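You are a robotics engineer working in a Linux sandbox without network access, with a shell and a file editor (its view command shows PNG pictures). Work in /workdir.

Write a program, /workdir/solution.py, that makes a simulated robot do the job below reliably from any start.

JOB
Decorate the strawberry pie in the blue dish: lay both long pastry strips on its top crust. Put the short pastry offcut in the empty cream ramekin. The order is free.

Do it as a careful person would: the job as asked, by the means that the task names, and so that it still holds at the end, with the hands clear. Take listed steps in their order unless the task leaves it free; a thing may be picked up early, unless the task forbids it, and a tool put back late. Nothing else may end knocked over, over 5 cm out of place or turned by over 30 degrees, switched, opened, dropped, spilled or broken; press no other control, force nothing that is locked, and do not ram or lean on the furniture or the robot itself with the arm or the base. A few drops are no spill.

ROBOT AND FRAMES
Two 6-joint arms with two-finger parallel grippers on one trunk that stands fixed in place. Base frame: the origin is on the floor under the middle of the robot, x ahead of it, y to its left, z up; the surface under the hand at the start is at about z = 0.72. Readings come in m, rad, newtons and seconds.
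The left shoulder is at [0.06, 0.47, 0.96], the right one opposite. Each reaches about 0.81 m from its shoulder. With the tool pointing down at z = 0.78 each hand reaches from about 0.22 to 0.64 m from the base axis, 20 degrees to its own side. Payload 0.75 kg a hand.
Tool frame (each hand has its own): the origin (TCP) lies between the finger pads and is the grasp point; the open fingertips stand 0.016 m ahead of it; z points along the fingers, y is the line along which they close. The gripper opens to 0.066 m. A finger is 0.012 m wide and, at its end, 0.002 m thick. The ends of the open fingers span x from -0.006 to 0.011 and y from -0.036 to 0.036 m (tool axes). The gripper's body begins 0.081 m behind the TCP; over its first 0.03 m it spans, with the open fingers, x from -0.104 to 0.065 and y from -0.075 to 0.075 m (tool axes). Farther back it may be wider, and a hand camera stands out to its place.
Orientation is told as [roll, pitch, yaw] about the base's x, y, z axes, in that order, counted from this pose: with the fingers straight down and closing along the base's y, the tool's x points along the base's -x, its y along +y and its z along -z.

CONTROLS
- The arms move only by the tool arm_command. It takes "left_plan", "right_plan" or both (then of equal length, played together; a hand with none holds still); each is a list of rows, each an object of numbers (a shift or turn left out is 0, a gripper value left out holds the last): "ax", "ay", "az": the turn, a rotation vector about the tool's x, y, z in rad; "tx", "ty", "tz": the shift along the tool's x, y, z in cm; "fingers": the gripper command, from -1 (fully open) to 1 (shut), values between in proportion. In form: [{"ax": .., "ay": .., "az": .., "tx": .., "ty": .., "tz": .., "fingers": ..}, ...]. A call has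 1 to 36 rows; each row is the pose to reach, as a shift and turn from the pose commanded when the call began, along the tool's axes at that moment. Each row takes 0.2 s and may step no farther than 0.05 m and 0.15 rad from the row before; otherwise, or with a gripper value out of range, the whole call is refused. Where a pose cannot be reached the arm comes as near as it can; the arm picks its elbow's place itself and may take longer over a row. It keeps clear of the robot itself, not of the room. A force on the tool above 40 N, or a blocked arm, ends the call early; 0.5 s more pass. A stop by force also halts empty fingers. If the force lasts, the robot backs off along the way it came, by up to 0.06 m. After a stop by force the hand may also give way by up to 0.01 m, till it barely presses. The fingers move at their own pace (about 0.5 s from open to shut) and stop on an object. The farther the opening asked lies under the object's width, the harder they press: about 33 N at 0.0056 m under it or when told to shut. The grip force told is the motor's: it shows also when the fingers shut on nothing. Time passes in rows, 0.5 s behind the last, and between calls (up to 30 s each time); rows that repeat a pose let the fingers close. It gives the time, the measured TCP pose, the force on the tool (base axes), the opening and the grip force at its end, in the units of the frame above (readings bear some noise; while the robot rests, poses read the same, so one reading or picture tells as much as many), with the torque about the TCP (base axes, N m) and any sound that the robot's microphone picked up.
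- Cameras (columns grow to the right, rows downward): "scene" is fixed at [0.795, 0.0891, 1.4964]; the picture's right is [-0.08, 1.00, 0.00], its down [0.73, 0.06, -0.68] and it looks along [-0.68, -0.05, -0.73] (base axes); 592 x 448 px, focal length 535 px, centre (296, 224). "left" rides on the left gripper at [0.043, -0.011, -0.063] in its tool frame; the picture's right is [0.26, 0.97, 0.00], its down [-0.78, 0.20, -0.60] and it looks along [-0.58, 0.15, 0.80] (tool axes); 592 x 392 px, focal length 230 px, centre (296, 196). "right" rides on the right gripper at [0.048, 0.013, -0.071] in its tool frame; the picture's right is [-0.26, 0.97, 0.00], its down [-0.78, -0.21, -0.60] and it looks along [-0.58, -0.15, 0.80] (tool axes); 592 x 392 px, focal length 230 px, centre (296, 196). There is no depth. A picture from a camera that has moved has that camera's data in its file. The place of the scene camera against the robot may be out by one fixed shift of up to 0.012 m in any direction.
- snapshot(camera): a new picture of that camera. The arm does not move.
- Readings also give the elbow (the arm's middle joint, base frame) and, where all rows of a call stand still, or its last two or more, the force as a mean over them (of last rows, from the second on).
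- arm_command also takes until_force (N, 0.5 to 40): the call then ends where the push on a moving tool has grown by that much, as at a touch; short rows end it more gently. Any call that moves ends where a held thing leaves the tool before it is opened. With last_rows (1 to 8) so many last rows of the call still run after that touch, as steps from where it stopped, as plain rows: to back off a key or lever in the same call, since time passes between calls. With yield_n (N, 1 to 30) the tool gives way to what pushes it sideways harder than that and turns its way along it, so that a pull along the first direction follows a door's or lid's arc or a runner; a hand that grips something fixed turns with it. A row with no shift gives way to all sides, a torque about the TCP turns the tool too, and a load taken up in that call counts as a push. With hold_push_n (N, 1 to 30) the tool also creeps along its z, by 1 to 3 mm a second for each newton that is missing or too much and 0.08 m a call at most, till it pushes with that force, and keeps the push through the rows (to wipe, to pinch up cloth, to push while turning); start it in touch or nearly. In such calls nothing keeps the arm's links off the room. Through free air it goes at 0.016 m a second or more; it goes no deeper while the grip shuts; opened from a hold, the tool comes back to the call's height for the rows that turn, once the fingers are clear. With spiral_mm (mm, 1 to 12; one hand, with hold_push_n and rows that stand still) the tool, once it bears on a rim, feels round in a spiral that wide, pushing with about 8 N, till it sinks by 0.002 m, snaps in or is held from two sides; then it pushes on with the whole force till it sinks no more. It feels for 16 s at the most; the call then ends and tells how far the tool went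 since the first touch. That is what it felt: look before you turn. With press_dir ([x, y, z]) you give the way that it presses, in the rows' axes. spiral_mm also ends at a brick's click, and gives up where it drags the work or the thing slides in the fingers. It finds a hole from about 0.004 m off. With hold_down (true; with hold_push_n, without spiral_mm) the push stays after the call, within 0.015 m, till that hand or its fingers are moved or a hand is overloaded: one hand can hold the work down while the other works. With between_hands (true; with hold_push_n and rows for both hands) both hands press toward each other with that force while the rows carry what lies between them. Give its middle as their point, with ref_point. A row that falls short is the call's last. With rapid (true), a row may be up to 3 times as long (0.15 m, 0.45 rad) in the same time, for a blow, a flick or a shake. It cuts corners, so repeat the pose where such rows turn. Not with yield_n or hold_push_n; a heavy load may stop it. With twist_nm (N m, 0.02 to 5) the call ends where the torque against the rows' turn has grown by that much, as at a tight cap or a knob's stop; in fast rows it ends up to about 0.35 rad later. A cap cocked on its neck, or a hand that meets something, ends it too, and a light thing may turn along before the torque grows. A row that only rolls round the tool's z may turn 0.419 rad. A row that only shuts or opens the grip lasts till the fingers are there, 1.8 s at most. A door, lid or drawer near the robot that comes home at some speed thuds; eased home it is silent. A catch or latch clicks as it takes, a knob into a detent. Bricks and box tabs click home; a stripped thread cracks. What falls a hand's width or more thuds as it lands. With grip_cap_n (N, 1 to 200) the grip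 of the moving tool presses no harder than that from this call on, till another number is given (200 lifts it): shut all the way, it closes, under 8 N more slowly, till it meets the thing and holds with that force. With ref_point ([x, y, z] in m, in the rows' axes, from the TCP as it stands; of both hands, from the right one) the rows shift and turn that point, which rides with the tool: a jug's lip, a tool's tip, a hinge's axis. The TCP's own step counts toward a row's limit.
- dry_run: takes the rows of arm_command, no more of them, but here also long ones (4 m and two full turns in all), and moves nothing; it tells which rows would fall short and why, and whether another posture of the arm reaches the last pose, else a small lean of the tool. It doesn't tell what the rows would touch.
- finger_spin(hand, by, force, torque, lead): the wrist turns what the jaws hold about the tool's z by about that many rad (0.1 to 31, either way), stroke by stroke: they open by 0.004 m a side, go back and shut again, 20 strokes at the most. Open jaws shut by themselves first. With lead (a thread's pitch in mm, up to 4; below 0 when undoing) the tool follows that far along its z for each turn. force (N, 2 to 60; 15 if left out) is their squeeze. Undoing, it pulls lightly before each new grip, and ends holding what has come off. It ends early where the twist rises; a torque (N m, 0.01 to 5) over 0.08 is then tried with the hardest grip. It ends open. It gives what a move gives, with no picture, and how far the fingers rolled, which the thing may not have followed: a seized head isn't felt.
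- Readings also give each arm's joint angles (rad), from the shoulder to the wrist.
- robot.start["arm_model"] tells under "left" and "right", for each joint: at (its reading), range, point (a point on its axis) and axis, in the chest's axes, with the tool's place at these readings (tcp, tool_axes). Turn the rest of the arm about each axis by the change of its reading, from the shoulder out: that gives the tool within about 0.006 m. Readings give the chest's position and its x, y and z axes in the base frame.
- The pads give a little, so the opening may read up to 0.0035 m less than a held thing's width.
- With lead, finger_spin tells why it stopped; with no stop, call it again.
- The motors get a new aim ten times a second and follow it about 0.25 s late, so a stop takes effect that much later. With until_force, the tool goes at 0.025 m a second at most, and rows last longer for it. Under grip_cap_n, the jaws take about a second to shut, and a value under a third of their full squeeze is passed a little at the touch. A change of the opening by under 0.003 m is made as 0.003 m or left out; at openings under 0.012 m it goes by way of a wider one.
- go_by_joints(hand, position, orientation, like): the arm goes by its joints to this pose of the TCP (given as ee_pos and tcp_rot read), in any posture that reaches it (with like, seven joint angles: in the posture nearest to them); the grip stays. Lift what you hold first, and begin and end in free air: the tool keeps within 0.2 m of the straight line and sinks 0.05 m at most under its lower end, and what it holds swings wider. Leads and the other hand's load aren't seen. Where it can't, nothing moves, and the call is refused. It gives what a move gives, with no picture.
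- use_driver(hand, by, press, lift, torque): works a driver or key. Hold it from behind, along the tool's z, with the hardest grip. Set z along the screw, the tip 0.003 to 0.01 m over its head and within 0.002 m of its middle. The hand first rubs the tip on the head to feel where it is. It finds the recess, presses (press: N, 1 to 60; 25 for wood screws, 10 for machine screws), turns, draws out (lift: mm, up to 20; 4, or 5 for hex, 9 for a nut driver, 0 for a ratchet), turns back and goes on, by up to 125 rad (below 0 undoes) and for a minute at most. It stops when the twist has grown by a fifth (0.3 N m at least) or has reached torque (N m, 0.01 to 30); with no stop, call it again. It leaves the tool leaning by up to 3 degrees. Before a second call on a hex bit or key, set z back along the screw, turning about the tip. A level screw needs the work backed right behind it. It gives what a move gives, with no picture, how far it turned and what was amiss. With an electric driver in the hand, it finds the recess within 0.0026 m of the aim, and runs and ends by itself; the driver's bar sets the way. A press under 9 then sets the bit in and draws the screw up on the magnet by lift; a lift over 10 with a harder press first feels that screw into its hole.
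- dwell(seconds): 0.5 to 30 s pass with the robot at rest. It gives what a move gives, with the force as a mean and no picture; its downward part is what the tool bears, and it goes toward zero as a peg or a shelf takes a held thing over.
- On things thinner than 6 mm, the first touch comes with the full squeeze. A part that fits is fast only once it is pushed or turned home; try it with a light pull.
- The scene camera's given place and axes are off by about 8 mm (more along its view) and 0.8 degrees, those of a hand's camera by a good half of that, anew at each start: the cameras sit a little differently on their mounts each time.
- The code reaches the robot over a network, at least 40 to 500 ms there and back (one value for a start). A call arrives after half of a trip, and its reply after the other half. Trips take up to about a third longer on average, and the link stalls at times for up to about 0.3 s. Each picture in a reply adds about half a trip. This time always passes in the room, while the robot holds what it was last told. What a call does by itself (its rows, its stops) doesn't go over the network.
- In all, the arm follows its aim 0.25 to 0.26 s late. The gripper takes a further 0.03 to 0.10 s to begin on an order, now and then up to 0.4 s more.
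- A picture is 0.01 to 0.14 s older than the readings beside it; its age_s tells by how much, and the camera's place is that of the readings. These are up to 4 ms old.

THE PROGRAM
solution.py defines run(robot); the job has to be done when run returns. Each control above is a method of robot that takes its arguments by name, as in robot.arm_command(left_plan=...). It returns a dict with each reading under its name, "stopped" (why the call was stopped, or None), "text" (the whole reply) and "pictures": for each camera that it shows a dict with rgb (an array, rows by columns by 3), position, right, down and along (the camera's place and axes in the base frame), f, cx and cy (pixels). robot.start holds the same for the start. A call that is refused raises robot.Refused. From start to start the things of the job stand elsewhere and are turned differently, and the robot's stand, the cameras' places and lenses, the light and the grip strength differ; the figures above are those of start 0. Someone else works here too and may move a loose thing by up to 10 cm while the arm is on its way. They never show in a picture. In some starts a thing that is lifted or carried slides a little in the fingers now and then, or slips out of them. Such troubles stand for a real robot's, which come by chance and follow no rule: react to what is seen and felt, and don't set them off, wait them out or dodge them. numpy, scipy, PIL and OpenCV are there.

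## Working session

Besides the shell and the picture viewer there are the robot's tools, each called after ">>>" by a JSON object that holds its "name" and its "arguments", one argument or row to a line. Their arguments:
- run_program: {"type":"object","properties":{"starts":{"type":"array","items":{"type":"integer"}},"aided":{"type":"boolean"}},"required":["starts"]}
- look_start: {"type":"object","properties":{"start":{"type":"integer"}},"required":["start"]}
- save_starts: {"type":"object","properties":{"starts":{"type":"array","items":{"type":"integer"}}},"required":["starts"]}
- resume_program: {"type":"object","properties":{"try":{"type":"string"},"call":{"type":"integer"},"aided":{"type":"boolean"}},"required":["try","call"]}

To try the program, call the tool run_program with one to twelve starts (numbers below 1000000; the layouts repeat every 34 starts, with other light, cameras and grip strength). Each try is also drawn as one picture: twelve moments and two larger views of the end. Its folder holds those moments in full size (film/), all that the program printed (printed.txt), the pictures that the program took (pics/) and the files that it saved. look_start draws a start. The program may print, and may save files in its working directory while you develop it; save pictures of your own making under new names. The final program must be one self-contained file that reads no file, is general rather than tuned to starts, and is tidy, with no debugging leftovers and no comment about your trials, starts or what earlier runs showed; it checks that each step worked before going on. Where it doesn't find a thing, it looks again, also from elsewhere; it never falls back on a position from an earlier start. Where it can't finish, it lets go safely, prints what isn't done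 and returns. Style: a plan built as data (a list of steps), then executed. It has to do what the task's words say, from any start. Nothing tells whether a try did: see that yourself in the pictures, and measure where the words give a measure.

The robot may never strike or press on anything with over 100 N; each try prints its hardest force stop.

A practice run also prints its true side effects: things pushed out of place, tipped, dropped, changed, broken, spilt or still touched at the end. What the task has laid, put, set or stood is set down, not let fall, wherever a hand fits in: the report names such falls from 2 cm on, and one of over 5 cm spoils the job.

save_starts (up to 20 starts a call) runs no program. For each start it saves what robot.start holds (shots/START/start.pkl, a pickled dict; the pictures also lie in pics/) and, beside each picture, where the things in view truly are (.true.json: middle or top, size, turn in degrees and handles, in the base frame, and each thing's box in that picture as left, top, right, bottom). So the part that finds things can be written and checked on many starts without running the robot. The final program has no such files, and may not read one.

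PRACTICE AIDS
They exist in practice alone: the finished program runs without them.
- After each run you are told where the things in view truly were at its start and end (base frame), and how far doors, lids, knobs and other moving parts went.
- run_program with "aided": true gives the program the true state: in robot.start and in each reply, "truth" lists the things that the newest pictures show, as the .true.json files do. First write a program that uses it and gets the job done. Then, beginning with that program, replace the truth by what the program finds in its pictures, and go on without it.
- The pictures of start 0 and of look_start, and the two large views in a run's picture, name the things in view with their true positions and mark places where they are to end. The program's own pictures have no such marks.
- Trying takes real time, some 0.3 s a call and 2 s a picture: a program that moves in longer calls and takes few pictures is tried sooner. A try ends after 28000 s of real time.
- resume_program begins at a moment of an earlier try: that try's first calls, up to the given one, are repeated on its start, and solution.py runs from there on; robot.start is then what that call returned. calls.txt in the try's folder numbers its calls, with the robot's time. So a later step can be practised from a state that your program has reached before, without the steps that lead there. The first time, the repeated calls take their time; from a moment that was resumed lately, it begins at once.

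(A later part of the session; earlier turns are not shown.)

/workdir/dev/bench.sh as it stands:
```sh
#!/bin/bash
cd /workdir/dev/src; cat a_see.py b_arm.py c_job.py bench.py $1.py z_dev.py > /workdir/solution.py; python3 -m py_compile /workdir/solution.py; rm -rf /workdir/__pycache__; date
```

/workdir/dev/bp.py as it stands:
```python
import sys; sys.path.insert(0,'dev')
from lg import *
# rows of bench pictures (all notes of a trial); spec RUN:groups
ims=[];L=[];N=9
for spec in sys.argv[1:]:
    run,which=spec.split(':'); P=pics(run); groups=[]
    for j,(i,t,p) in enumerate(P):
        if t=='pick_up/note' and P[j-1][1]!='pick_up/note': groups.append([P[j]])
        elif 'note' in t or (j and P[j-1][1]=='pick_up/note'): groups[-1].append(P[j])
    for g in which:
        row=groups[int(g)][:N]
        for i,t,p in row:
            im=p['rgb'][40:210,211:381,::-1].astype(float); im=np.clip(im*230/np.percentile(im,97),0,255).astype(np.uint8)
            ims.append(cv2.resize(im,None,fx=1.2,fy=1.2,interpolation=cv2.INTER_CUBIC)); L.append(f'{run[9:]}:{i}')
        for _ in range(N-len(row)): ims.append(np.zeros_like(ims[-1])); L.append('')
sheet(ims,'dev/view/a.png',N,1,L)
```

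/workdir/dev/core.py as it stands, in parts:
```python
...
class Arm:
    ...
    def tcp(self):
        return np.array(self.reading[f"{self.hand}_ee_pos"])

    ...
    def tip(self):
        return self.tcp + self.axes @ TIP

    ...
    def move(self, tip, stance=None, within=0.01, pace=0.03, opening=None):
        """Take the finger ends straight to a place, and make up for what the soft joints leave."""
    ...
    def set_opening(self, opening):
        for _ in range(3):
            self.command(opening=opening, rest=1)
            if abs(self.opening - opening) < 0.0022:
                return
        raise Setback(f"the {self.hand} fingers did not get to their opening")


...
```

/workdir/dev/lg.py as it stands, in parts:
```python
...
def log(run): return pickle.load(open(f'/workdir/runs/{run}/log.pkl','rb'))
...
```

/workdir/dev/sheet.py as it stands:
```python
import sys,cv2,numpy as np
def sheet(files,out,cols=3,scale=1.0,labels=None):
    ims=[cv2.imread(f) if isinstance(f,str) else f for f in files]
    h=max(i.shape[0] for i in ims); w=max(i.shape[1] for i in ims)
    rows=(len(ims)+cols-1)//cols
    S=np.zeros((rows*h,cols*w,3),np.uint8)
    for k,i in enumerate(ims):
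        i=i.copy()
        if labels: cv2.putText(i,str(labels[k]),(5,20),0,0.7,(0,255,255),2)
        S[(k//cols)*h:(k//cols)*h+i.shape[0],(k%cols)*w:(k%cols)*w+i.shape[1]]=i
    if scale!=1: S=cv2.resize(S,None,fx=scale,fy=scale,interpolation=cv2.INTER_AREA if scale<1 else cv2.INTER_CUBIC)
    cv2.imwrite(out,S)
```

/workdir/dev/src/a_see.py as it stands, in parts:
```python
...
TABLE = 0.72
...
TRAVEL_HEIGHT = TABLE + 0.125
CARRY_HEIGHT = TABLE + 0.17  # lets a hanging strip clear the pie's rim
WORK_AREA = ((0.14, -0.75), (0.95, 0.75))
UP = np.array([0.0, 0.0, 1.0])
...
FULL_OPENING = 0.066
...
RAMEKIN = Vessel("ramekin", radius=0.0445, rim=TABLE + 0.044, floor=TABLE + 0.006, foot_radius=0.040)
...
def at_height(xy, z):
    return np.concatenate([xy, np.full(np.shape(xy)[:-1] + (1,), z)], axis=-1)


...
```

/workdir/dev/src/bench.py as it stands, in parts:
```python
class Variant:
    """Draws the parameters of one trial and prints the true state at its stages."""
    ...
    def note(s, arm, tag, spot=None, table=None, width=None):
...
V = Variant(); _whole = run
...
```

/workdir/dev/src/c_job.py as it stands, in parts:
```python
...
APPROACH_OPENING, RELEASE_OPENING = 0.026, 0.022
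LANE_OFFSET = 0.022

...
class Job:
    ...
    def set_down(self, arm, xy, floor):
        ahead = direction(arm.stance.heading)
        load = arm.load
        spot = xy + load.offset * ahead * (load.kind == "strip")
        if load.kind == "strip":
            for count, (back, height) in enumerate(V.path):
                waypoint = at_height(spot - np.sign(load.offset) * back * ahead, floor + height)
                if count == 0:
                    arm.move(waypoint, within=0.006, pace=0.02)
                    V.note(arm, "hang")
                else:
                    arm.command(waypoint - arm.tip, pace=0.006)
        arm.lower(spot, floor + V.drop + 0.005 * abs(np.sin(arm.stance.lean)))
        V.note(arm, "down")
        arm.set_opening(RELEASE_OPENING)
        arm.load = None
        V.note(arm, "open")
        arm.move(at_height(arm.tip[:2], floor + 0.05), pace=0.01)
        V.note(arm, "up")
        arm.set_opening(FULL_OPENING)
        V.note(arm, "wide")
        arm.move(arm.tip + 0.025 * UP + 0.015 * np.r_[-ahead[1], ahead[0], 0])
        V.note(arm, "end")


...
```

>>> {"name": "run_program", "arguments": {
  "starts": [0,1,2,3,5,7,9,11],
  "aided": true
}}

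```text
start 0: the program ran to its end; ended at 95 s after 80 calls; force stops 0; side effects: strip is still touched; picture: runs/012_start0/film.png
truly, at the start (base frame, m): pastry offcut middle [0.379, -0.07, 0.722]; ramekin middle [0.255, -0.263, 0.743], turned -52.0 degrees; pastry strip middle [0.349, 0.028, 0.722]; strawberry pie middle [0.372, 0.337, 0.753]; pastry strip middle [0.449, 0.035, 0.722]; pie dish middle [0.372, 0.334, 0.751], turned 0.0 degrees; baking sheet middle [0.39, 0.33, 0.729], turned 0.0 degrees
truly, at the end (base frame, m): pastry offcut middle [0.285, -0.106, 0.723]; ramekin middle [0.255, -0.263, 0.743], turned -52.0 degrees; pastry strip middle [0.349, 0.028, 0.722]; strawberry pie middle [0.372, 0.337, 0.753]; pastry strip middle [0.321, 0.049, 0.823]; pie dish middle [0.372, 0.334, 0.751], turned 0.0 degrees; baking sheet middle [0.39, 0.33, 0.729], turned 0.0 degrees
## o r slow0 rel1 l3 W14.3 | at y-0.8 | shut y0.4 w6.1 | hang z3 t10 L52 | down11 z3 t11 L52 | open z3 t11 L52 d0 | up z3 t11 L52 | end z3 t11 L52 d0
## B l slow2 rel0 l9 W16.6 | at y-0.7 | shut y-2.0 w5.9 | hang z86 t102 L59 | down8 z5 t19 L55 | open z5 t19 L55 d-1 | up z26 t44 L52 | end z24 t45 L52 d-30
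## B l slow2 rel0 l9 W16.6 | at y-0.7 | shut y-2.0 w5.9 | hang z86 t102 L59 | down8 z5 t19 L55 | open z5 t19 L55 d-1 | up z26 t44 L52 | end z24 t45 L52 d-30 SETBACK the strip is not where it was
calls 81 real 344

start 1: the program ran to its end; ended at 157 s after 118 calls; force stops 0; side effects: none; picture: runs/012_start1/film.png
truly, at the start (base frame, m): pastry offcut middle [0.379, -0.07, 0.722]; ramekin middle [0.327, -0.271, 0.743], turned -156.0 degrees; pastry strip middle [0.349, 0.028, 0.722]; strawberry pie middle [0.372, 0.337, 0.753]; pastry strip middle [0.449, 0.035, 0.722]; pie dish middle [0.372, 0.334, 0.751], turned 0.0 degrees; baking sheet middle [0.39, 0.33, 0.729], turned 0.0 degrees
truly, at the end (base frame, m): pastry offcut middle [0.379, -0.069, 0.724]; ramekin middle [0.327, -0.271, 0.743], turned -156.0 degrees; pastry strip middle [0.347, 0.029, 0.723]; strawberry pie middle [0.372, 0.337, 0.753]; pastry strip middle [0.668, 0.019, 0.724]; baking sheet middle [0.39, 0.33, 0.729], turned 0.0 degrees; pie dish middle [0.372, 0.334, 0.751], turned 0.0 degrees
## o r slow2 rel1 l3 W14.7 | at y0.4 | shut y1.9 w5.6 | hang z89 t95 L40 | down10 z4 t9 L40 | open z4 t9 L40 d1 | up z4 t9 L40 | end z4 t9 L40 d1
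## B l slow0 rel0 l9 W17.0 | at y2.1 | shut y0.7 w6.3 | hang z82 t106 L50 | down6 z3 t11 L58 | open z3 t10 L62 d-1 | up z16 t34 L60 | end z9 t33 L50 d24
## A l slow0 rel1 l3 W13.3 | at y-0.9 | shut y-1.1 w7.9 | hang z3 t9 L79 | down8 z3 t8 L79 | open z3 t8 L79 d0 | up z3 t8 L79 | end z3 t8 L79 d0
calls 119 real 425

start 2: the program ran to its end; ended at 164 s after 119 calls; force stops 0; side effects: none; picture: runs/012_start2/film.png
truly, at the start (base frame, m): pastry offcut middle [0.379, -0.07, 0.722]; ramekin middle [0.354, -0.291, 0.743], turned -179.0 degrees; pastry strip middle [0.349, 0.028, 0.722]; strawberry pie middle [0.372, 0.337, 0.753]; pastry strip middle [0.449, 0.035, 0.722]; pie dish middle [0.372, 0.334, 0.751], turned 0.0 degrees; baking sheet middle [0.39, 0.33, 0.729], turned 0.0 degrees
truly, at the end (base frame, m): pastry offcut middle [0.366, -0.075, 0.725]; ramekin middle [0.354, -0.291, 0.743], turned -179.0 degrees; pastry strip middle [0.348, 0.03, 0.726]; strawberry pie middle [0.372, 0.337, 0.753]; pastry strip middle [0.445, 0.035, 0.724]; pie dish middle [0.372, 0.334, 0.751], turned 0.0 degrees; baking sheet middle [0.39, 0.33, 0.729], turned 0.0 degrees; dough ball middle [0.555, -0.668, 0.753]
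## o r slow2 rel1 l3 W14.3 | at y-0.6 | shut y-0.8 w5.1 | hang z94 t102 L38 | down12 z7 t14 L37 | open z6 t14 L38 d8 | up z5 t11 L39 | end z5 t11 L39 d15
## B l slow0 rel1 l9 W16.5 | at y-0.5 | shut y-1.2 w6.1 | hang z84 t105 L44 | down3 z4 t13 L49 | open z3 t11 L54 d-5 | up z4 t21 L52 | end z4 t18 L52 d-4
## A l slow2 rel0 l3 W13.2 | at y0.2 | shut y-0.7 w6.5 | hang z83 t102 L34 | down7 z6 t17 L54 | open z6 t17 L55 d0 | up z6 t17 L58 | end z6 t17 L58 d-2
calls 120 real 559

start 3: the program ran to its end; ended at 152 s after 118 calls; force stops 0; side effects: none; picture: runs/012_start3/film.png
truly, at the start (base frame, m): pastry offcut middle [0.379, -0.07, 0.722]; ramekin middle [0.28, -0.134, 0.743], turned 69.0 degrees; pastry strip middle [0.349, 0.028, 0.722]; strawberry pie middle [0.372, 0.337, 0.753]; pastry strip middle [0.449, 0.035, 0.722]; pie dish middle [0.372, 0.334, 0.751], turned 0.0 degrees; baking sheet middle [0.39, 0.33, 0.729], turned 0.0 degrees
truly, at the end (base frame, m): pastry offcut middle [0.296, -0.079, 0.725]; ramekin middle [0.247, -0.198, 0.743], turned 69.0 degrees; pastry strip middle [0.347, 0.034, 0.722]; strawberry pie middle [0.372, 0.337, 0.753]; pastry strip middle [0.413, 0.021, 0.724]; baking sheet middle [0.39, 0.33, 0.729], turned 0.0 degrees; pie dish middle [0.372, 0.334, 0.751], turned 0.0 degrees
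## o r slow2 rel0 l0 W14.3 | at y1.4 | shut y1.2 w5.0 | hang z95 t102 L38 | down7 z5 t12 L39 | open z4 t10 L38 d0 | up z35 t41 L38 | end z19 t38 L32 d-36
## B l slow2 rel0 l9 W16.4 | at y0.4 | shut y0.4 w6.1 | hang z29 t98 L104 | down7 z4 t11 L53 | open z4 t11 L54 d-1 | up z13 t36 L57 | end z13 t40 L53 d-9
## A l slow0 rel0 l3 W12.8 | at y-0.4 | shut y0.2 w7.9 | hang z2 t9 L77 | down9 z2 t8 L77 | open z2 t8 L77 d0 | up z2 t8 L77 | end z2 t8 L77 d0
calls 119 real 475

start 5: the program ran to its end; ended at 138 s after 119 calls; force stops 0; side effects: offcut is still touched; picture: runs/012_start5/film.png
truly, at the start (base frame, m): pastry offcut middle [0.379, -0.02, 0.722]; ramekin middle [0.329, -0.122, 0.743], turned -89.0 degrees; pastry strip middle [0.349, 0.078, 0.722]; strawberry pie middle [0.372, 0.387, 0.753]; pastry strip middle [0.449, 0.085, 0.722]; pie dish middle [0.372, 0.384, 0.751], turned 0.0 degrees; baking sheet middle [0.39, 0.38, 0.729], turned 0.0 degrees
truly, at the end (base frame, m): pastry offcut middle [0.266, -0.427, 0.96]; ramekin middle [0.329, -0.122, 0.743], turned -89.0 degrees; pastry strip middle [0.347, 0.08, 0.726]; strawberry pie middle [0.372, 0.387, 0.753]; pastry strip middle [0.258, 0.022, 0.724]; pie dish middle [0.372, 0.384, 0.751], turned 0.0 degrees; baking sheet middle [0.39, 0.38, 0.729], turned 0.0 degrees; dough ball middle [0.555, -0.618, 0.753]; pastry board middle [0.55, -0.62, 0.728], turned -88.0 degrees
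  STOP 21 ['_run_code', 'pick_up', 'close'] stopped in row 7 (right hand): the held thing left the tool; the commanded pose is now the measured one
## o r slow2 rel0 l0 W13.4 | at y1.1 | shut y2.7 w5.9 | hang z103 t108 L41 | down4 z8 t14 L41 | open z7 t12 L45 d1 | up z31 t36 L45 | end z24 t47 L48 d-30
## B l slow2 rel0 l3 W16.9 | at y-1.3 | shut y-1.3 w4.9 | hang z77 t103 L65 | down7 z3 t10 L60 | open z3 t10 L63 d-1 | up z22 t36 L53 | end z10 t36 L46 d-25
## A l slow0 rel0 l3 W13.5 | at y-1.4 | shut y-1.7 w7.9 | hang z85 t103 L39 | down9 z6 t15 L56 | open z6 t16 L57 d-0 | up z6 t16 L59 | end z6 t16 L59 d-2
calls 120 real 729

start 7: the program ran to its end; ended at 121 s after 118 calls; force stops 0; side effects: none; picture: runs/012_start7/film.png
truly, at the start (base frame, m): pastry offcut middle [0.379, -0.07, 0.722]; ramekin middle [0.258, -0.24, 0.743], turned 50.0 degrees; pastry strip middle [0.349, 0.028, 0.722]; strawberry pie middle [0.372, 0.337, 0.753]; pastry strip middle [0.449, 0.035, 0.722]; pie dish middle [0.372, 0.334, 0.751], turned 0.0 degrees; baking sheet middle [0.39, 0.33, 0.729], turned 0.0 degrees
truly, at the end (base frame, m): pastry offcut middle [0.378, -0.071, 0.723]; ramekin middle [0.258, -0.24, 0.743], turned 50.0 degrees; pastry strip middle [0.346, 0.031, 0.723]; strawberry pie middle [0.372, 0.337, 0.753]; pastry strip middle [0.478, 0.029, 0.728]; baking sheet middle [0.39, 0.33, 0.729], turned 0.0 degrees; pie dish middle [0.372, 0.334, 0.751], turned 0.0 degrees
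## o r slow0 rel1 l3 W14.7 | at y-0.7 | shut y1.6 w5.7 | hang z95 t101 L40 | down7 z9 t15 L41 | open z3 t8 L42 d1 | up z3 t8 L42 | end z3 t8 L42 d1
## B l slow2 rel0 l9 W17.4 | at y-0.2 | shut y-0.7 w7.0 | hang z80 t104 L45 | down8 z4 t15 L49 | open z3 t10 L50 d0 | up z17 t37 L35 | end z10 t38 L31 d27
## A l slow2 rel1 l3 W13.7 | at y-0.9 | shut y-2.8 w8.8 | hang z3 t8 L77 | down9 z3 t8 L77 | open z3 t9 L77 d0 | up z3 t9 L77 | end z3 t9 L77 d0
calls 119 real 351

start 9: the program ran to its end; ended at 123 s after 110 calls; force stops 0; side effects: none; picture: runs/012_start9/film.png
truly, at the start (base frame, m): pastry offcut middle [0.379, -0.07, 0.722]; ramekin middle [0.275, -0.206, 0.743], turned -97.0 degrees; pastry strip middle [0.349, 0.028, 0.722]; strawberry pie middle [0.372, 0.337, 0.753]; pastry strip middle [0.449, 0.035, 0.722]; pie dish middle [0.372, 0.334, 0.751], turned 0.0 degrees; baking sheet middle [0.39, 0.33, 0.729], turned 0.0 degrees
truly, at the end (base frame, m): pastry offcut middle [0.398, -0.058, 0.723]; ramekin middle [0.275, -0.206, 0.743], turned -97.0 degrees; pastry strip middle [0.349, 0.03, 0.725]; strawberry pie middle [0.372, 0.337, 0.753]; pastry strip middle [0.493, 0.014, 0.726]; baking sheet middle [0.39, 0.33, 0.729], turned 0.0 degrees; pie dish middle [0.372, 0.334, 0.751], turned 0.0 degrees
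## o r slow2 rel1 l3 W13.9 | at y-1.7 | shut y-0.1 w5.0 | hang z98 t105 L41 | down8 z9 t16 L42 | open z7 t12 L37 d-5 | up z31 t36 L38 | end z3 t10 L36 d-21
  STOP 53 ['pick_up', 'close', 'set_opening'] stopped in row 2 (left hand): the held thing left the tool; the commanded pose is now the measured one
## B l slow0 rel0 l9 W17.6 | at y1.6 | shut y2.0 w5.9 | hang z85 t108 L56 | down11 z5 t15 L65 | open z4 t11 L65 d1 | up z14 t37 L42 | end z12 t38 L44 d22
## A l slow2 rel0 l3 W13.6 | at y-0.2 | shut y-0.6 w8.1 | hang z84 t101 L36 | down12 z8 t14 L61 | open z6 t14 L60 d1 | up z5 t11 L64 | end z5 t11 L64 d-0
calls 111 real 533

start 11: the program ran to its end; ended at 119 s after 118 calls; force stops 0; side effects: none; picture: runs/012_start11/film.png
truly, at the start (base frame, m): pastry offcut middle [0.379, -0.07, 0.722]; ramekin middle [0.256, -0.147, 0.743], turned -174.0 degrees; pastry strip middle [0.349, 0.028, 0.722]; strawberry pie middle [0.372, 0.337, 0.753]; pastry strip middle [0.449, 0.035, 0.722]; pie dish middle [0.372, 0.334, 0.751], turned 0.0 degrees; baking sheet middle [0.39, 0.33, 0.729], turned 0.0 degrees
truly, at the end (base frame, m): pastry offcut middle [0.381, -0.071, 0.723]; ramekin middle [0.236, -0.233, 0.743], turned -175.0 degrees; pastry strip middle [0.349, 0.03, 0.725]; strawberry pie middle [0.372, 0.337, 0.753]; pastry strip middle [0.449, 0.034, 0.723]; baking sheet middle [0.39, 0.33, 0.729], turned 0.0 degrees; pie dish middle [0.372, 0.334, 0.751], turned 0.0 degrees
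## o r slow0 rel1 l3 W14.3 | at y1.6 | shut y1.6 w4.3 | hang z95 t103 L36 | down9 z8 t17 L38 | open z3 t11 L38 d-2 | up z3 t11 L38 | end z3 t11 L38 d-2
## B l slow0 rel1 l9 W16.2 | at y0.4 | shut y-1.1 w6.1 | hang z82 t106 L45 | down7 z5 t18 L62 | open z3 t12 L62 d-1 | up z3 t9 L64 | end z3 t9 L64 d-1
## A l slow2 rel1 l3 W12.9 | at y-0.7 | shut y-1.0 w7.5 | hang z78 t98 L34 | down8 z5 t16 L51 | open z5 t16 L51 d0 | up z5 t16 L51 | end z5 t16 L51 d0
calls 119 real 421
```

```bash
cd /workdir && cat > dev/t_stuck.py <<'E'
import sys; sys.path.insert(0,'dev')
from lg import *
ims=[];L=[]
def add(p,lab):
    im=p['rgb'][110:250,150:442,::-1].astype(float); im=(255*(im/255)**0.6).astype(np.uint8); ims.append(cv2.resize(im,None,fx=1.5,fy=1.5,interpolation=cv2.INTER_CUBIC)); L.append(lab)
for run in sys.argv[1:]:
    G=log(run); last=None; seen=set()
    for i,(n,k,r) in enumerate(G):
        if n=='arm_command': last=r
        elif n=='snapshot' and 'note' in k['tag'] and last[k['camera']+'_gripper_width']>0.06:
            h=k['camera']; T=[t for t in r['truth'] if 'corners' in t and 'pastry' in t['name']]; tcp=np.array(last[h+'_ee_pos'])
            if any(t['top_z']>tcp[2]-0.022 and np.linalg.norm(t['centre'][:2]-tcp[:2])<0.06 for t in T):
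                if h not in seen: add(G[0][2]['pictures'][h],f'{run} start'); seen.add(h)
                add(r['pictures'][h],f'{run}:{i}')
sheet(ims,'dev/view/a.png',4,1,L)
E
python3 dev/t_stuck.py 012_start0 012_start1 012_start3 012_start5 012_start9 011_start2 011_start5 011_start8
```

```text
(no output)
```

View /workdir/dev/view/a.png

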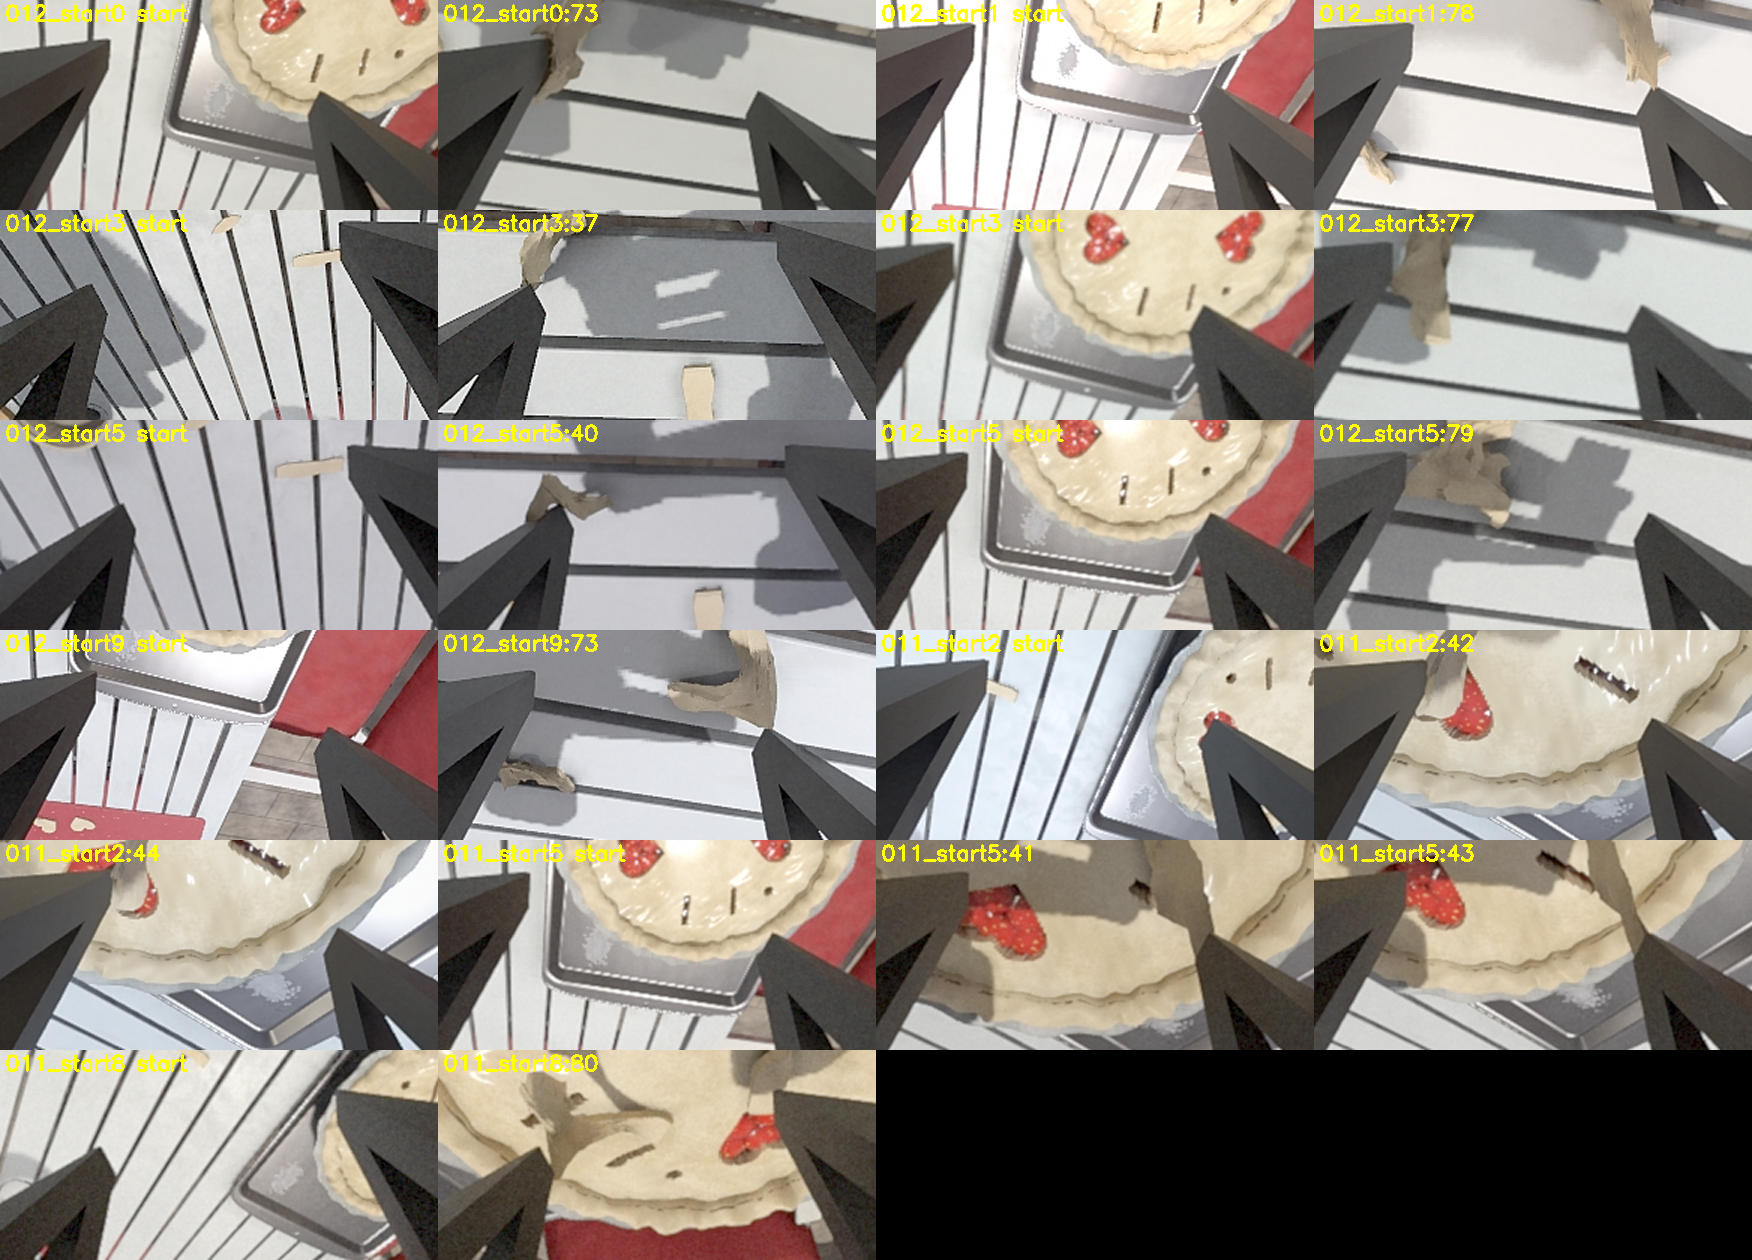

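```bash
cd /workdir && python3 - <<'E'
p='dev/src/c_job.py'; s=open(p).read()
s=s.replace("arm.set_opening(RELEASE_OPENING)","arm.set_opening(0.032 if floor == RAMEKIN.floor else FULL_OPENING)")
s=s.replace('''        arm.set_opening(FULL_OPENING)
        V.note(arm, "wide")
        arm.move(arm.tip + 0.025 * UP + 0.015 * np.r_[-ahead[1], ahead[0], 0])
''','''        arm.move(at_height(arm.tip[:2], TRAVEL_HEIGHT))
''')
open(p,'w').write(s)
p='dev/src/a_see.py'; s=open(p).read()
s=s.replace("CARRY_HEIGHT = TABLE + 0.17","CARRY_HEIGHT = TABLE + 0.15")
open(p,'w').write(s)
E
sed -i 's/LANE_OFFSET = 0.022/LANE_OFFSET = 0.028/' dev/src/c_job.py
cat > dev/src/v6.py <<'E'

SEED = 6; KINDS = ("strip", "offcut"); Variant.quiet = ("at", "up")
def draw(V, kind, gap):
    V.drop = 0.006; side = -np.sign(gap) or 1
    V.share = 0.46 if V.piece == "A" else 0.38
    if kind == "offcut": V.name = "-"; return gap
    k = V.rng.integers(3); V.name = "P%d" % (k + 1)
    if k == 0: V.path = [(0.02, 0.048), (0.004, 0.028), (0, 0.016)]; return side * 0.005
    if k == 1: V.path = [(0.02, 0.046), (-0.01, 0.022), (0.002, 0.012)]; return side * 0.005
    V.path = [(0.032, 0.05), (0.0, 0.022), (0, 0.012)]; return side * 0.008
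E
dev/bench.sh v6
```

```text
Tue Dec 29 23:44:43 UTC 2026
```

>>> {"name": "run_program", "arguments": {
  "starts": [0,1,2,3,5,7,9,11],
  "aided": true
}}

```text
start 0: the program ran to its end; ended at 131 s after 124 calls; force stops 0; side effects: none; picture: runs/013_start0/film.png
truly, at the start (base frame, m): pastry offcut middle [0.379, -0.07, 0.722]; ramekin middle [0.255, -0.263, 0.743], turned -52.0 degrees; pastry strip middle [0.349, 0.028, 0.722]; strawberry pie middle [0.372, 0.337, 0.753]; pastry strip middle [0.449, 0.035, 0.722]; pie dish middle [0.372, 0.334, 0.751], turned 0.0 degrees; baking sheet middle [0.39, 0.33, 0.729], turned 0.0 degrees
truly, at the end (base frame, m): pastry offcut middle [0.246, -0.285, 0.735]; ramekin middle [0.256, -0.264, 0.743], turned -53.0 degrees; pastry strip middle [0.351, 0.313, 0.782]; strawberry pie middle [0.372, 0.337, 0.753]; pastry strip middle [0.402, 0.343, 0.78]; pie dish middle [0.372, 0.334, 0.751], turned 0.0 degrees; baking sheet middle [0.39, 0.33, 0.729], turned 0.0 degrees
## o r - l3 W14.5 | shut y1.6 w5.9 | down13 z13 t19 L40 | open z11 t15 L43 d-9 | end z15 t27 L38 d-21
## B l P1 l9 W16.6 | shut y-0.9 w6.3 | hang z36 t61 L45 | down7 z5 t14 L54 | open z5 t14 L54 d0 | end z5 t14 L54 d0
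## A l P3 l3 W13.1 | shut y-1.7 w6.3 | hang z43 t62 L38 | down7 z6 t14 L62 | open z7 t14 L62 d1 | end z7 t14 L62 d1
calls 125 real 289

start 1: the program ran to its end; ended at 154 s after 125 calls; force stops 0; side effects: none; picture: runs/013_start1/film.png
truly, at the start (base frame, m): pastry offcut middle [0.379, -0.07, 0.722]; ramekin middle [0.327, -0.271, 0.743], turned -156.0 degrees; pastry strip middle [0.349, 0.028, 0.722]; strawberry pie middle [0.372, 0.337, 0.753]; pastry strip middle [0.449, 0.035, 0.722]; pie dish middle [0.372, 0.334, 0.751], turned 0.0 degrees; baking sheet middle [0.39, 0.33, 0.729], turned 0.0 degrees
truly, at the end (base frame, m): pastry offcut middle [0.328, -0.283, 0.731]; ramekin middle [0.327, -0.272, 0.743], turned -156.0 degrees; pastry strip middle [0.345, 0.311, 0.781]; strawberry pie middle [0.372, 0.337, 0.753]; pastry strip middle [0.403, 0.336, 0.779]; pie dish middle [0.372, 0.334, 0.751], turned 0.0 degrees; baking sheet middle [0.39, 0.33, 0.729], turned 0.0 degrees
## o r - l3 W15.0 | shut y1.3 w5.9 | down13 z13 t19 L37 | open z11 t15 L38 d-7 | end z11 t15 L38 d-7
## B l P2 l9 W17.0 | shut y0.3 w5.6 | hang z25 t55 L41 | down6 z5 t13 L59 | open z4 t10 L59 d-2 | end z4 t10 L59 d-2
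## A l P3 l3 W10.5 | shut y-1.6 w4.0 | hang z34 t59 L39 | down7 z6 t15 L62 | open z6 t18 L62 d-2 | end z6 t18 L62 d-3
calls 126 real 406

start 2: the program ran to its end; ended at 161 s after 123 calls; force stops 0; side effects: offcut is still touched; picture: runs/013_start2/film.png
truly, at the start (base frame, m): pastry offcut middle [0.379, -0.07, 0.722]; ramekin middle [0.354, -0.291, 0.743], turned -179.0 degrees; pastry strip middle [0.349, 0.028, 0.722]; strawberry pie middle [0.372, 0.337, 0.753]; pastry strip middle [0.449, 0.035, 0.722]; pie dish middle [0.372, 0.334, 0.751], turned 0.0 degrees; baking sheet middle [0.39, 0.33, 0.729], turned 0.0 degrees
truly, at the end (base frame, m): pastry offcut middle [0.272, -0.417, 0.974]; ramekin middle [0.352, -0.291, 0.743], turned -179.0 degrees; pastry strip middle [0.347, 0.324, 0.782]; strawberry pie middle [0.372, 0.337, 0.753]; pastry strip middle [0.403, 0.344, 0.779]; pie dish middle [0.372, 0.334, 0.751], turned 0.0 degrees; baking sheet middle [0.39, 0.33, 0.729], turned 0.0 degrees
## o r - l3 W15.7 | shut y1.5 w6.5 | down13 z11 t20 L51 | open z11 t20 L52 d-13 | end z120 t128 L51 d-14
  STOP 61 ['pick_up', 'close', 'set_opening'] stopped in row 2 (left hand): the held thing left the tool; the commanded pose is now the measured one
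## B l P2 l9 W16.3 | shut y-2.2 w5.8 | hang z33 t58 L47 | down8 z5 t15 L60 | open z5 t12 L60 d-0 | end z4 t12 L60 d-0
## A l P3 l3 W13.3 | shut y-4.6 w5.4 | hang z39 t60 L34 | down6 z6 t14 L49 | open z7 t15 L50 d1 | end z7 t15 L50 d1
calls 124 real 456

start 3: the program ran to its end; ended at 142 s after 126 calls; force stops 0; side effects: none; picture: runs/013_start3/film.png
truly, at the start (base frame, m): pastry offcut middle [0.379, -0.07, 0.722]; ramekin middle [0.28, -0.134, 0.743], turned 69.0 degrees; pastry strip middle [0.349, 0.028, 0.722]; strawberry pie middle [0.372, 0.337, 0.753]; pastry strip middle [0.449, 0.035, 0.722]; pie dish middle [0.372, 0.334, 0.751], turned 0.0 degrees; baking sheet middle [0.39, 0.33, 0.729], turned 0.0 degrees
truly, at the end (base frame, m): pastry offcut middle [0.279, -0.123, 0.731]; ramekin middle [0.28, -0.134, 0.743], turned 69.0 degrees; pastry strip middle [0.352, 0.313, 0.781]; strawberry pie middle [0.372, 0.337, 0.753]; pastry strip middle [0.403, 0.341, 0.78]; pie dish middle [0.372, 0.334, 0.751], turned 0.0 degrees; baking sheet middle [0.39, 0.33, 0.729], turned 0.0 degrees
## o r - l0 W14.1 | shut y1.4 w5.4 | down13 z11 t23 L52 | open z11 t19 L71 d2 | end z11 t18 L68 d1
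## B l P1 l9 W16.3 | shut y-1.7 w5.8 | hang z31 t58 L42 | down7 z4 t12 L52 | open z5 t13 L52 d0 | end z5 t13 L52 d0
  STOP 105 ['_run_module_as_main', '_run_code', 'pick_up'] stopped in row 3 (left hand): the held thing left the tool; the commanded pose is now the measured one
## A l P1 l3 W13.1 | shut y-1.6 w6.5 | hang z36 t56 L38 | down8 z6 t15 L56 | open z6 t15 L56 d-0 | end z6 t15 L56 d-0
calls 127 real 330

start 5: the program ran to its end; ended at 116 s after 107 calls; force stops 0; side effects: strip is still touched; picture: runs/013_start5/film.png
truly, at the start (base frame, m): pastry offcut middle [0.379, -0.02, 0.722]; ramekin middle [0.329, -0.122, 0.743], turned -89.0 degrees; pastry strip middle [0.349, 0.078, 0.722]; strawberry pie middle [0.372, 0.387, 0.753]; pastry strip middle [0.449, 0.085, 0.722]; pie dish middle [0.372, 0.384, 0.751], turned 0.0 degrees; baking sheet middle [0.39, 0.38, 0.729], turned 0.0 degrees
truly, at the end (base frame, m): pastry offcut middle [0.36, -0.03, 0.723]; ramekin middle [0.329, -0.122, 0.743], turned -89.0 degrees; pastry strip middle [0.353, 0.361, 0.781]; strawberry pie middle [0.372, 0.387, 0.753]; pastry strip middle [0.435, 0.39, 0.781]; pie dish middle [0.372, 0.384, 0.751], turned 0.0 degrees; baking sheet middle [0.39, 0.38, 0.729], turned 0.0 degrees; dough ball middle [0.555, -0.618, 0.753]; pastry board middle [0.55, -0.62, 0.728], turned -88.0 degrees
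## o r - l0 W14.0 | shut y1.3 w5.0 SETBACK the offcut did not come up
## B l P3 l3 W16.7 | shut y0.2 w6.5 | hang z30 t55 L66 | down6 z5 t11 L82 | open z3 t9 L85 d15 | end z12 t69 L87 d12
## A l P1 l3 W13.4 | shut y-0.4 w6.7 | hang z35 t54 L36 | down6 z6 t15 L57 | open z6 t15 L58 d1 | end z6 t15 L58 d1
calls 108 real 400

start 7: the program ran to its end; ended at 93 s after 100 calls; force stops 0; side effects: offcut is still touched; picture: runs/013_start7/film.png
truly, at the start (base frame, m): pastry offcut middle [0.379, -0.07, 0.722]; ramekin middle [0.258, -0.24, 0.743], turned 50.0 degrees; pastry strip middle [0.349, 0.028, 0.722]; strawberry pie middle [0.372, 0.337, 0.753]; pastry strip middle [0.449, 0.035, 0.722]; pie dish middle [0.372, 0.334, 0.751], turned 0.0 degrees; baking sheet middle [0.39, 0.33, 0.729], turned 0.0 degrees
truly, at the end (base frame, m): pastry offcut middle [0.267, -0.397, 0.967]; ramekin middle [0.258, -0.24, 0.743], turned 50.0 degrees; pastry strip middle [0.35, 0.31, 0.782]; strawberry pie middle [0.372, 0.337, 0.753]; pastry strip middle [0.405, 0.341, 0.78]; pie dish middle [0.372, 0.334, 0.751], turned 0.0 degrees; baking sheet middle [0.39, 0.33, 0.729], turned 0.0 degrees
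## o r - l3 W14.4 | shut y1.6 w6.0 SETBACK the offcut did not come up
## B l P2 l9 W17.2 | shut y-1.0 w6.0 | hang z34 t58 L45 | down6 z5 t13 L54 | open z5 t12 L54 d-0 | end z5 t12 L54 d-0
## A l P1 l3 W13.9 | shut y-1.2 w6.0 | hang z36 t55 L39 | down7 z7 t15 L57 | open z7 t16 L57 d1 | end z7 t16 L57 d1
calls 101 real 316

start 9: the program ran to its end; ended at 102 s after 102 calls; force stops 0; side effects: none; picture: runs/013_start9/film.png
truly, at the start (base frame, m): pastry offcut middle [0.379, -0.07, 0.722]; ramekin middle [0.275, -0.206, 0.743], turned -97.0 degrees; pastry strip middle [0.349, 0.028, 0.722]; strawberry pie middle [0.372, 0.337, 0.753]; pastry strip middle [0.449, 0.035, 0.722]; pie dish middle [0.372, 0.334, 0.751], turned 0.0 degrees; baking sheet middle [0.39, 0.33, 0.729], turned 0.0 degrees
truly, at the end (base frame, m): pastry offcut middle [0.342, -0.115, 0.723]; ramekin middle [0.275, -0.206, 0.743], turned -97.0 degrees; pastry strip middle [0.349, 0.315, 0.782]; strawberry pie middle [0.372, 0.337, 0.753]; pastry strip middle [0.397, 0.353, 0.779]; pie dish middle [0.372, 0.334, 0.751], turned 0.0 degrees; baking sheet middle [0.39, 0.33, 0.729], turned 0.0 degrees
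## o r - l3 W13.8 | shut y0.0 w5.6 SETBACK the offcut did not come up
## B l P1 l9 W17.4 | shut y0.4 w5.9 | hang z28 t55 L69 | down8 z5 t14 L78 | open z4 t13 L78 d0 | end z4 t13 L78 d0
## A l P1 l3 W13.7 | shut y0.2 w6.2 | hang z35 t54 L37 | down8 z7 t13 L55 | open z7 t14 L54 d0 | end z7 t14 L54 d0
calls 103 real 274

start 11: the program ran to its end; ended at 100 s after 102 calls; force stops 0; side effects: strip is still touched; picture: runs/013_start11/film.png
truly, at the start (base frame, m): pastry offcut middle [0.379, -0.07, 0.722]; ramekin middle [0.256, -0.147, 0.743], turned -174.0 degrees; pastry strip middle [0.349, 0.028, 0.722]; strawberry pie middle [0.372, 0.337, 0.753]; pastry strip middle [0.449, 0.035, 0.722]; pie dish middle [0.372, 0.334, 0.751], turned 0.0 degrees; baking sheet middle [0.39, 0.33, 0.729], turned 0.0 degrees
truly, at the end (base frame, m): pastry offcut middle [0.372, -0.038, 0.724]; ramekin middle [0.256, -0.147, 0.743], turned -174.0 degrees; pastry strip middle [0.348, 0.315, 0.782]; strawberry pie middle [0.372, 0.337, 0.753]; pastry strip middle [0.382, 0.327, 0.8]; pie dish middle [0.372, 0.334, 0.751], turned 0.0 degrees; baking sheet middle [0.39, 0.33, 0.729], turned 0.0 degrees
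## o r - l3 W14.2 | shut y0.9 w6.1 SETBACK the offcut did not come up
## B l P3 l9 W16.1 | shut y-1.8 w6.1 | hang z7 t16 L49 | down6 z5 t12 L57 | open z5 t10 L64 d-9 | end z5 t9 L63 d-11
## A l P3 l3 W12.6 | shut y0.1 w6.1 | hang z42 t60 L39 | down7 z9 t14 L61 | open z8 t15 L60 d0 | end z26 t71 L40 d37
calls 103 real 260
```

```bash
cd /workdir && python3 dev/bp.py 013_start2:0 013_start3:0 013_start5:0 013_start7:0 013_start9:0 013_start11:012
```

```text
(no output)
```

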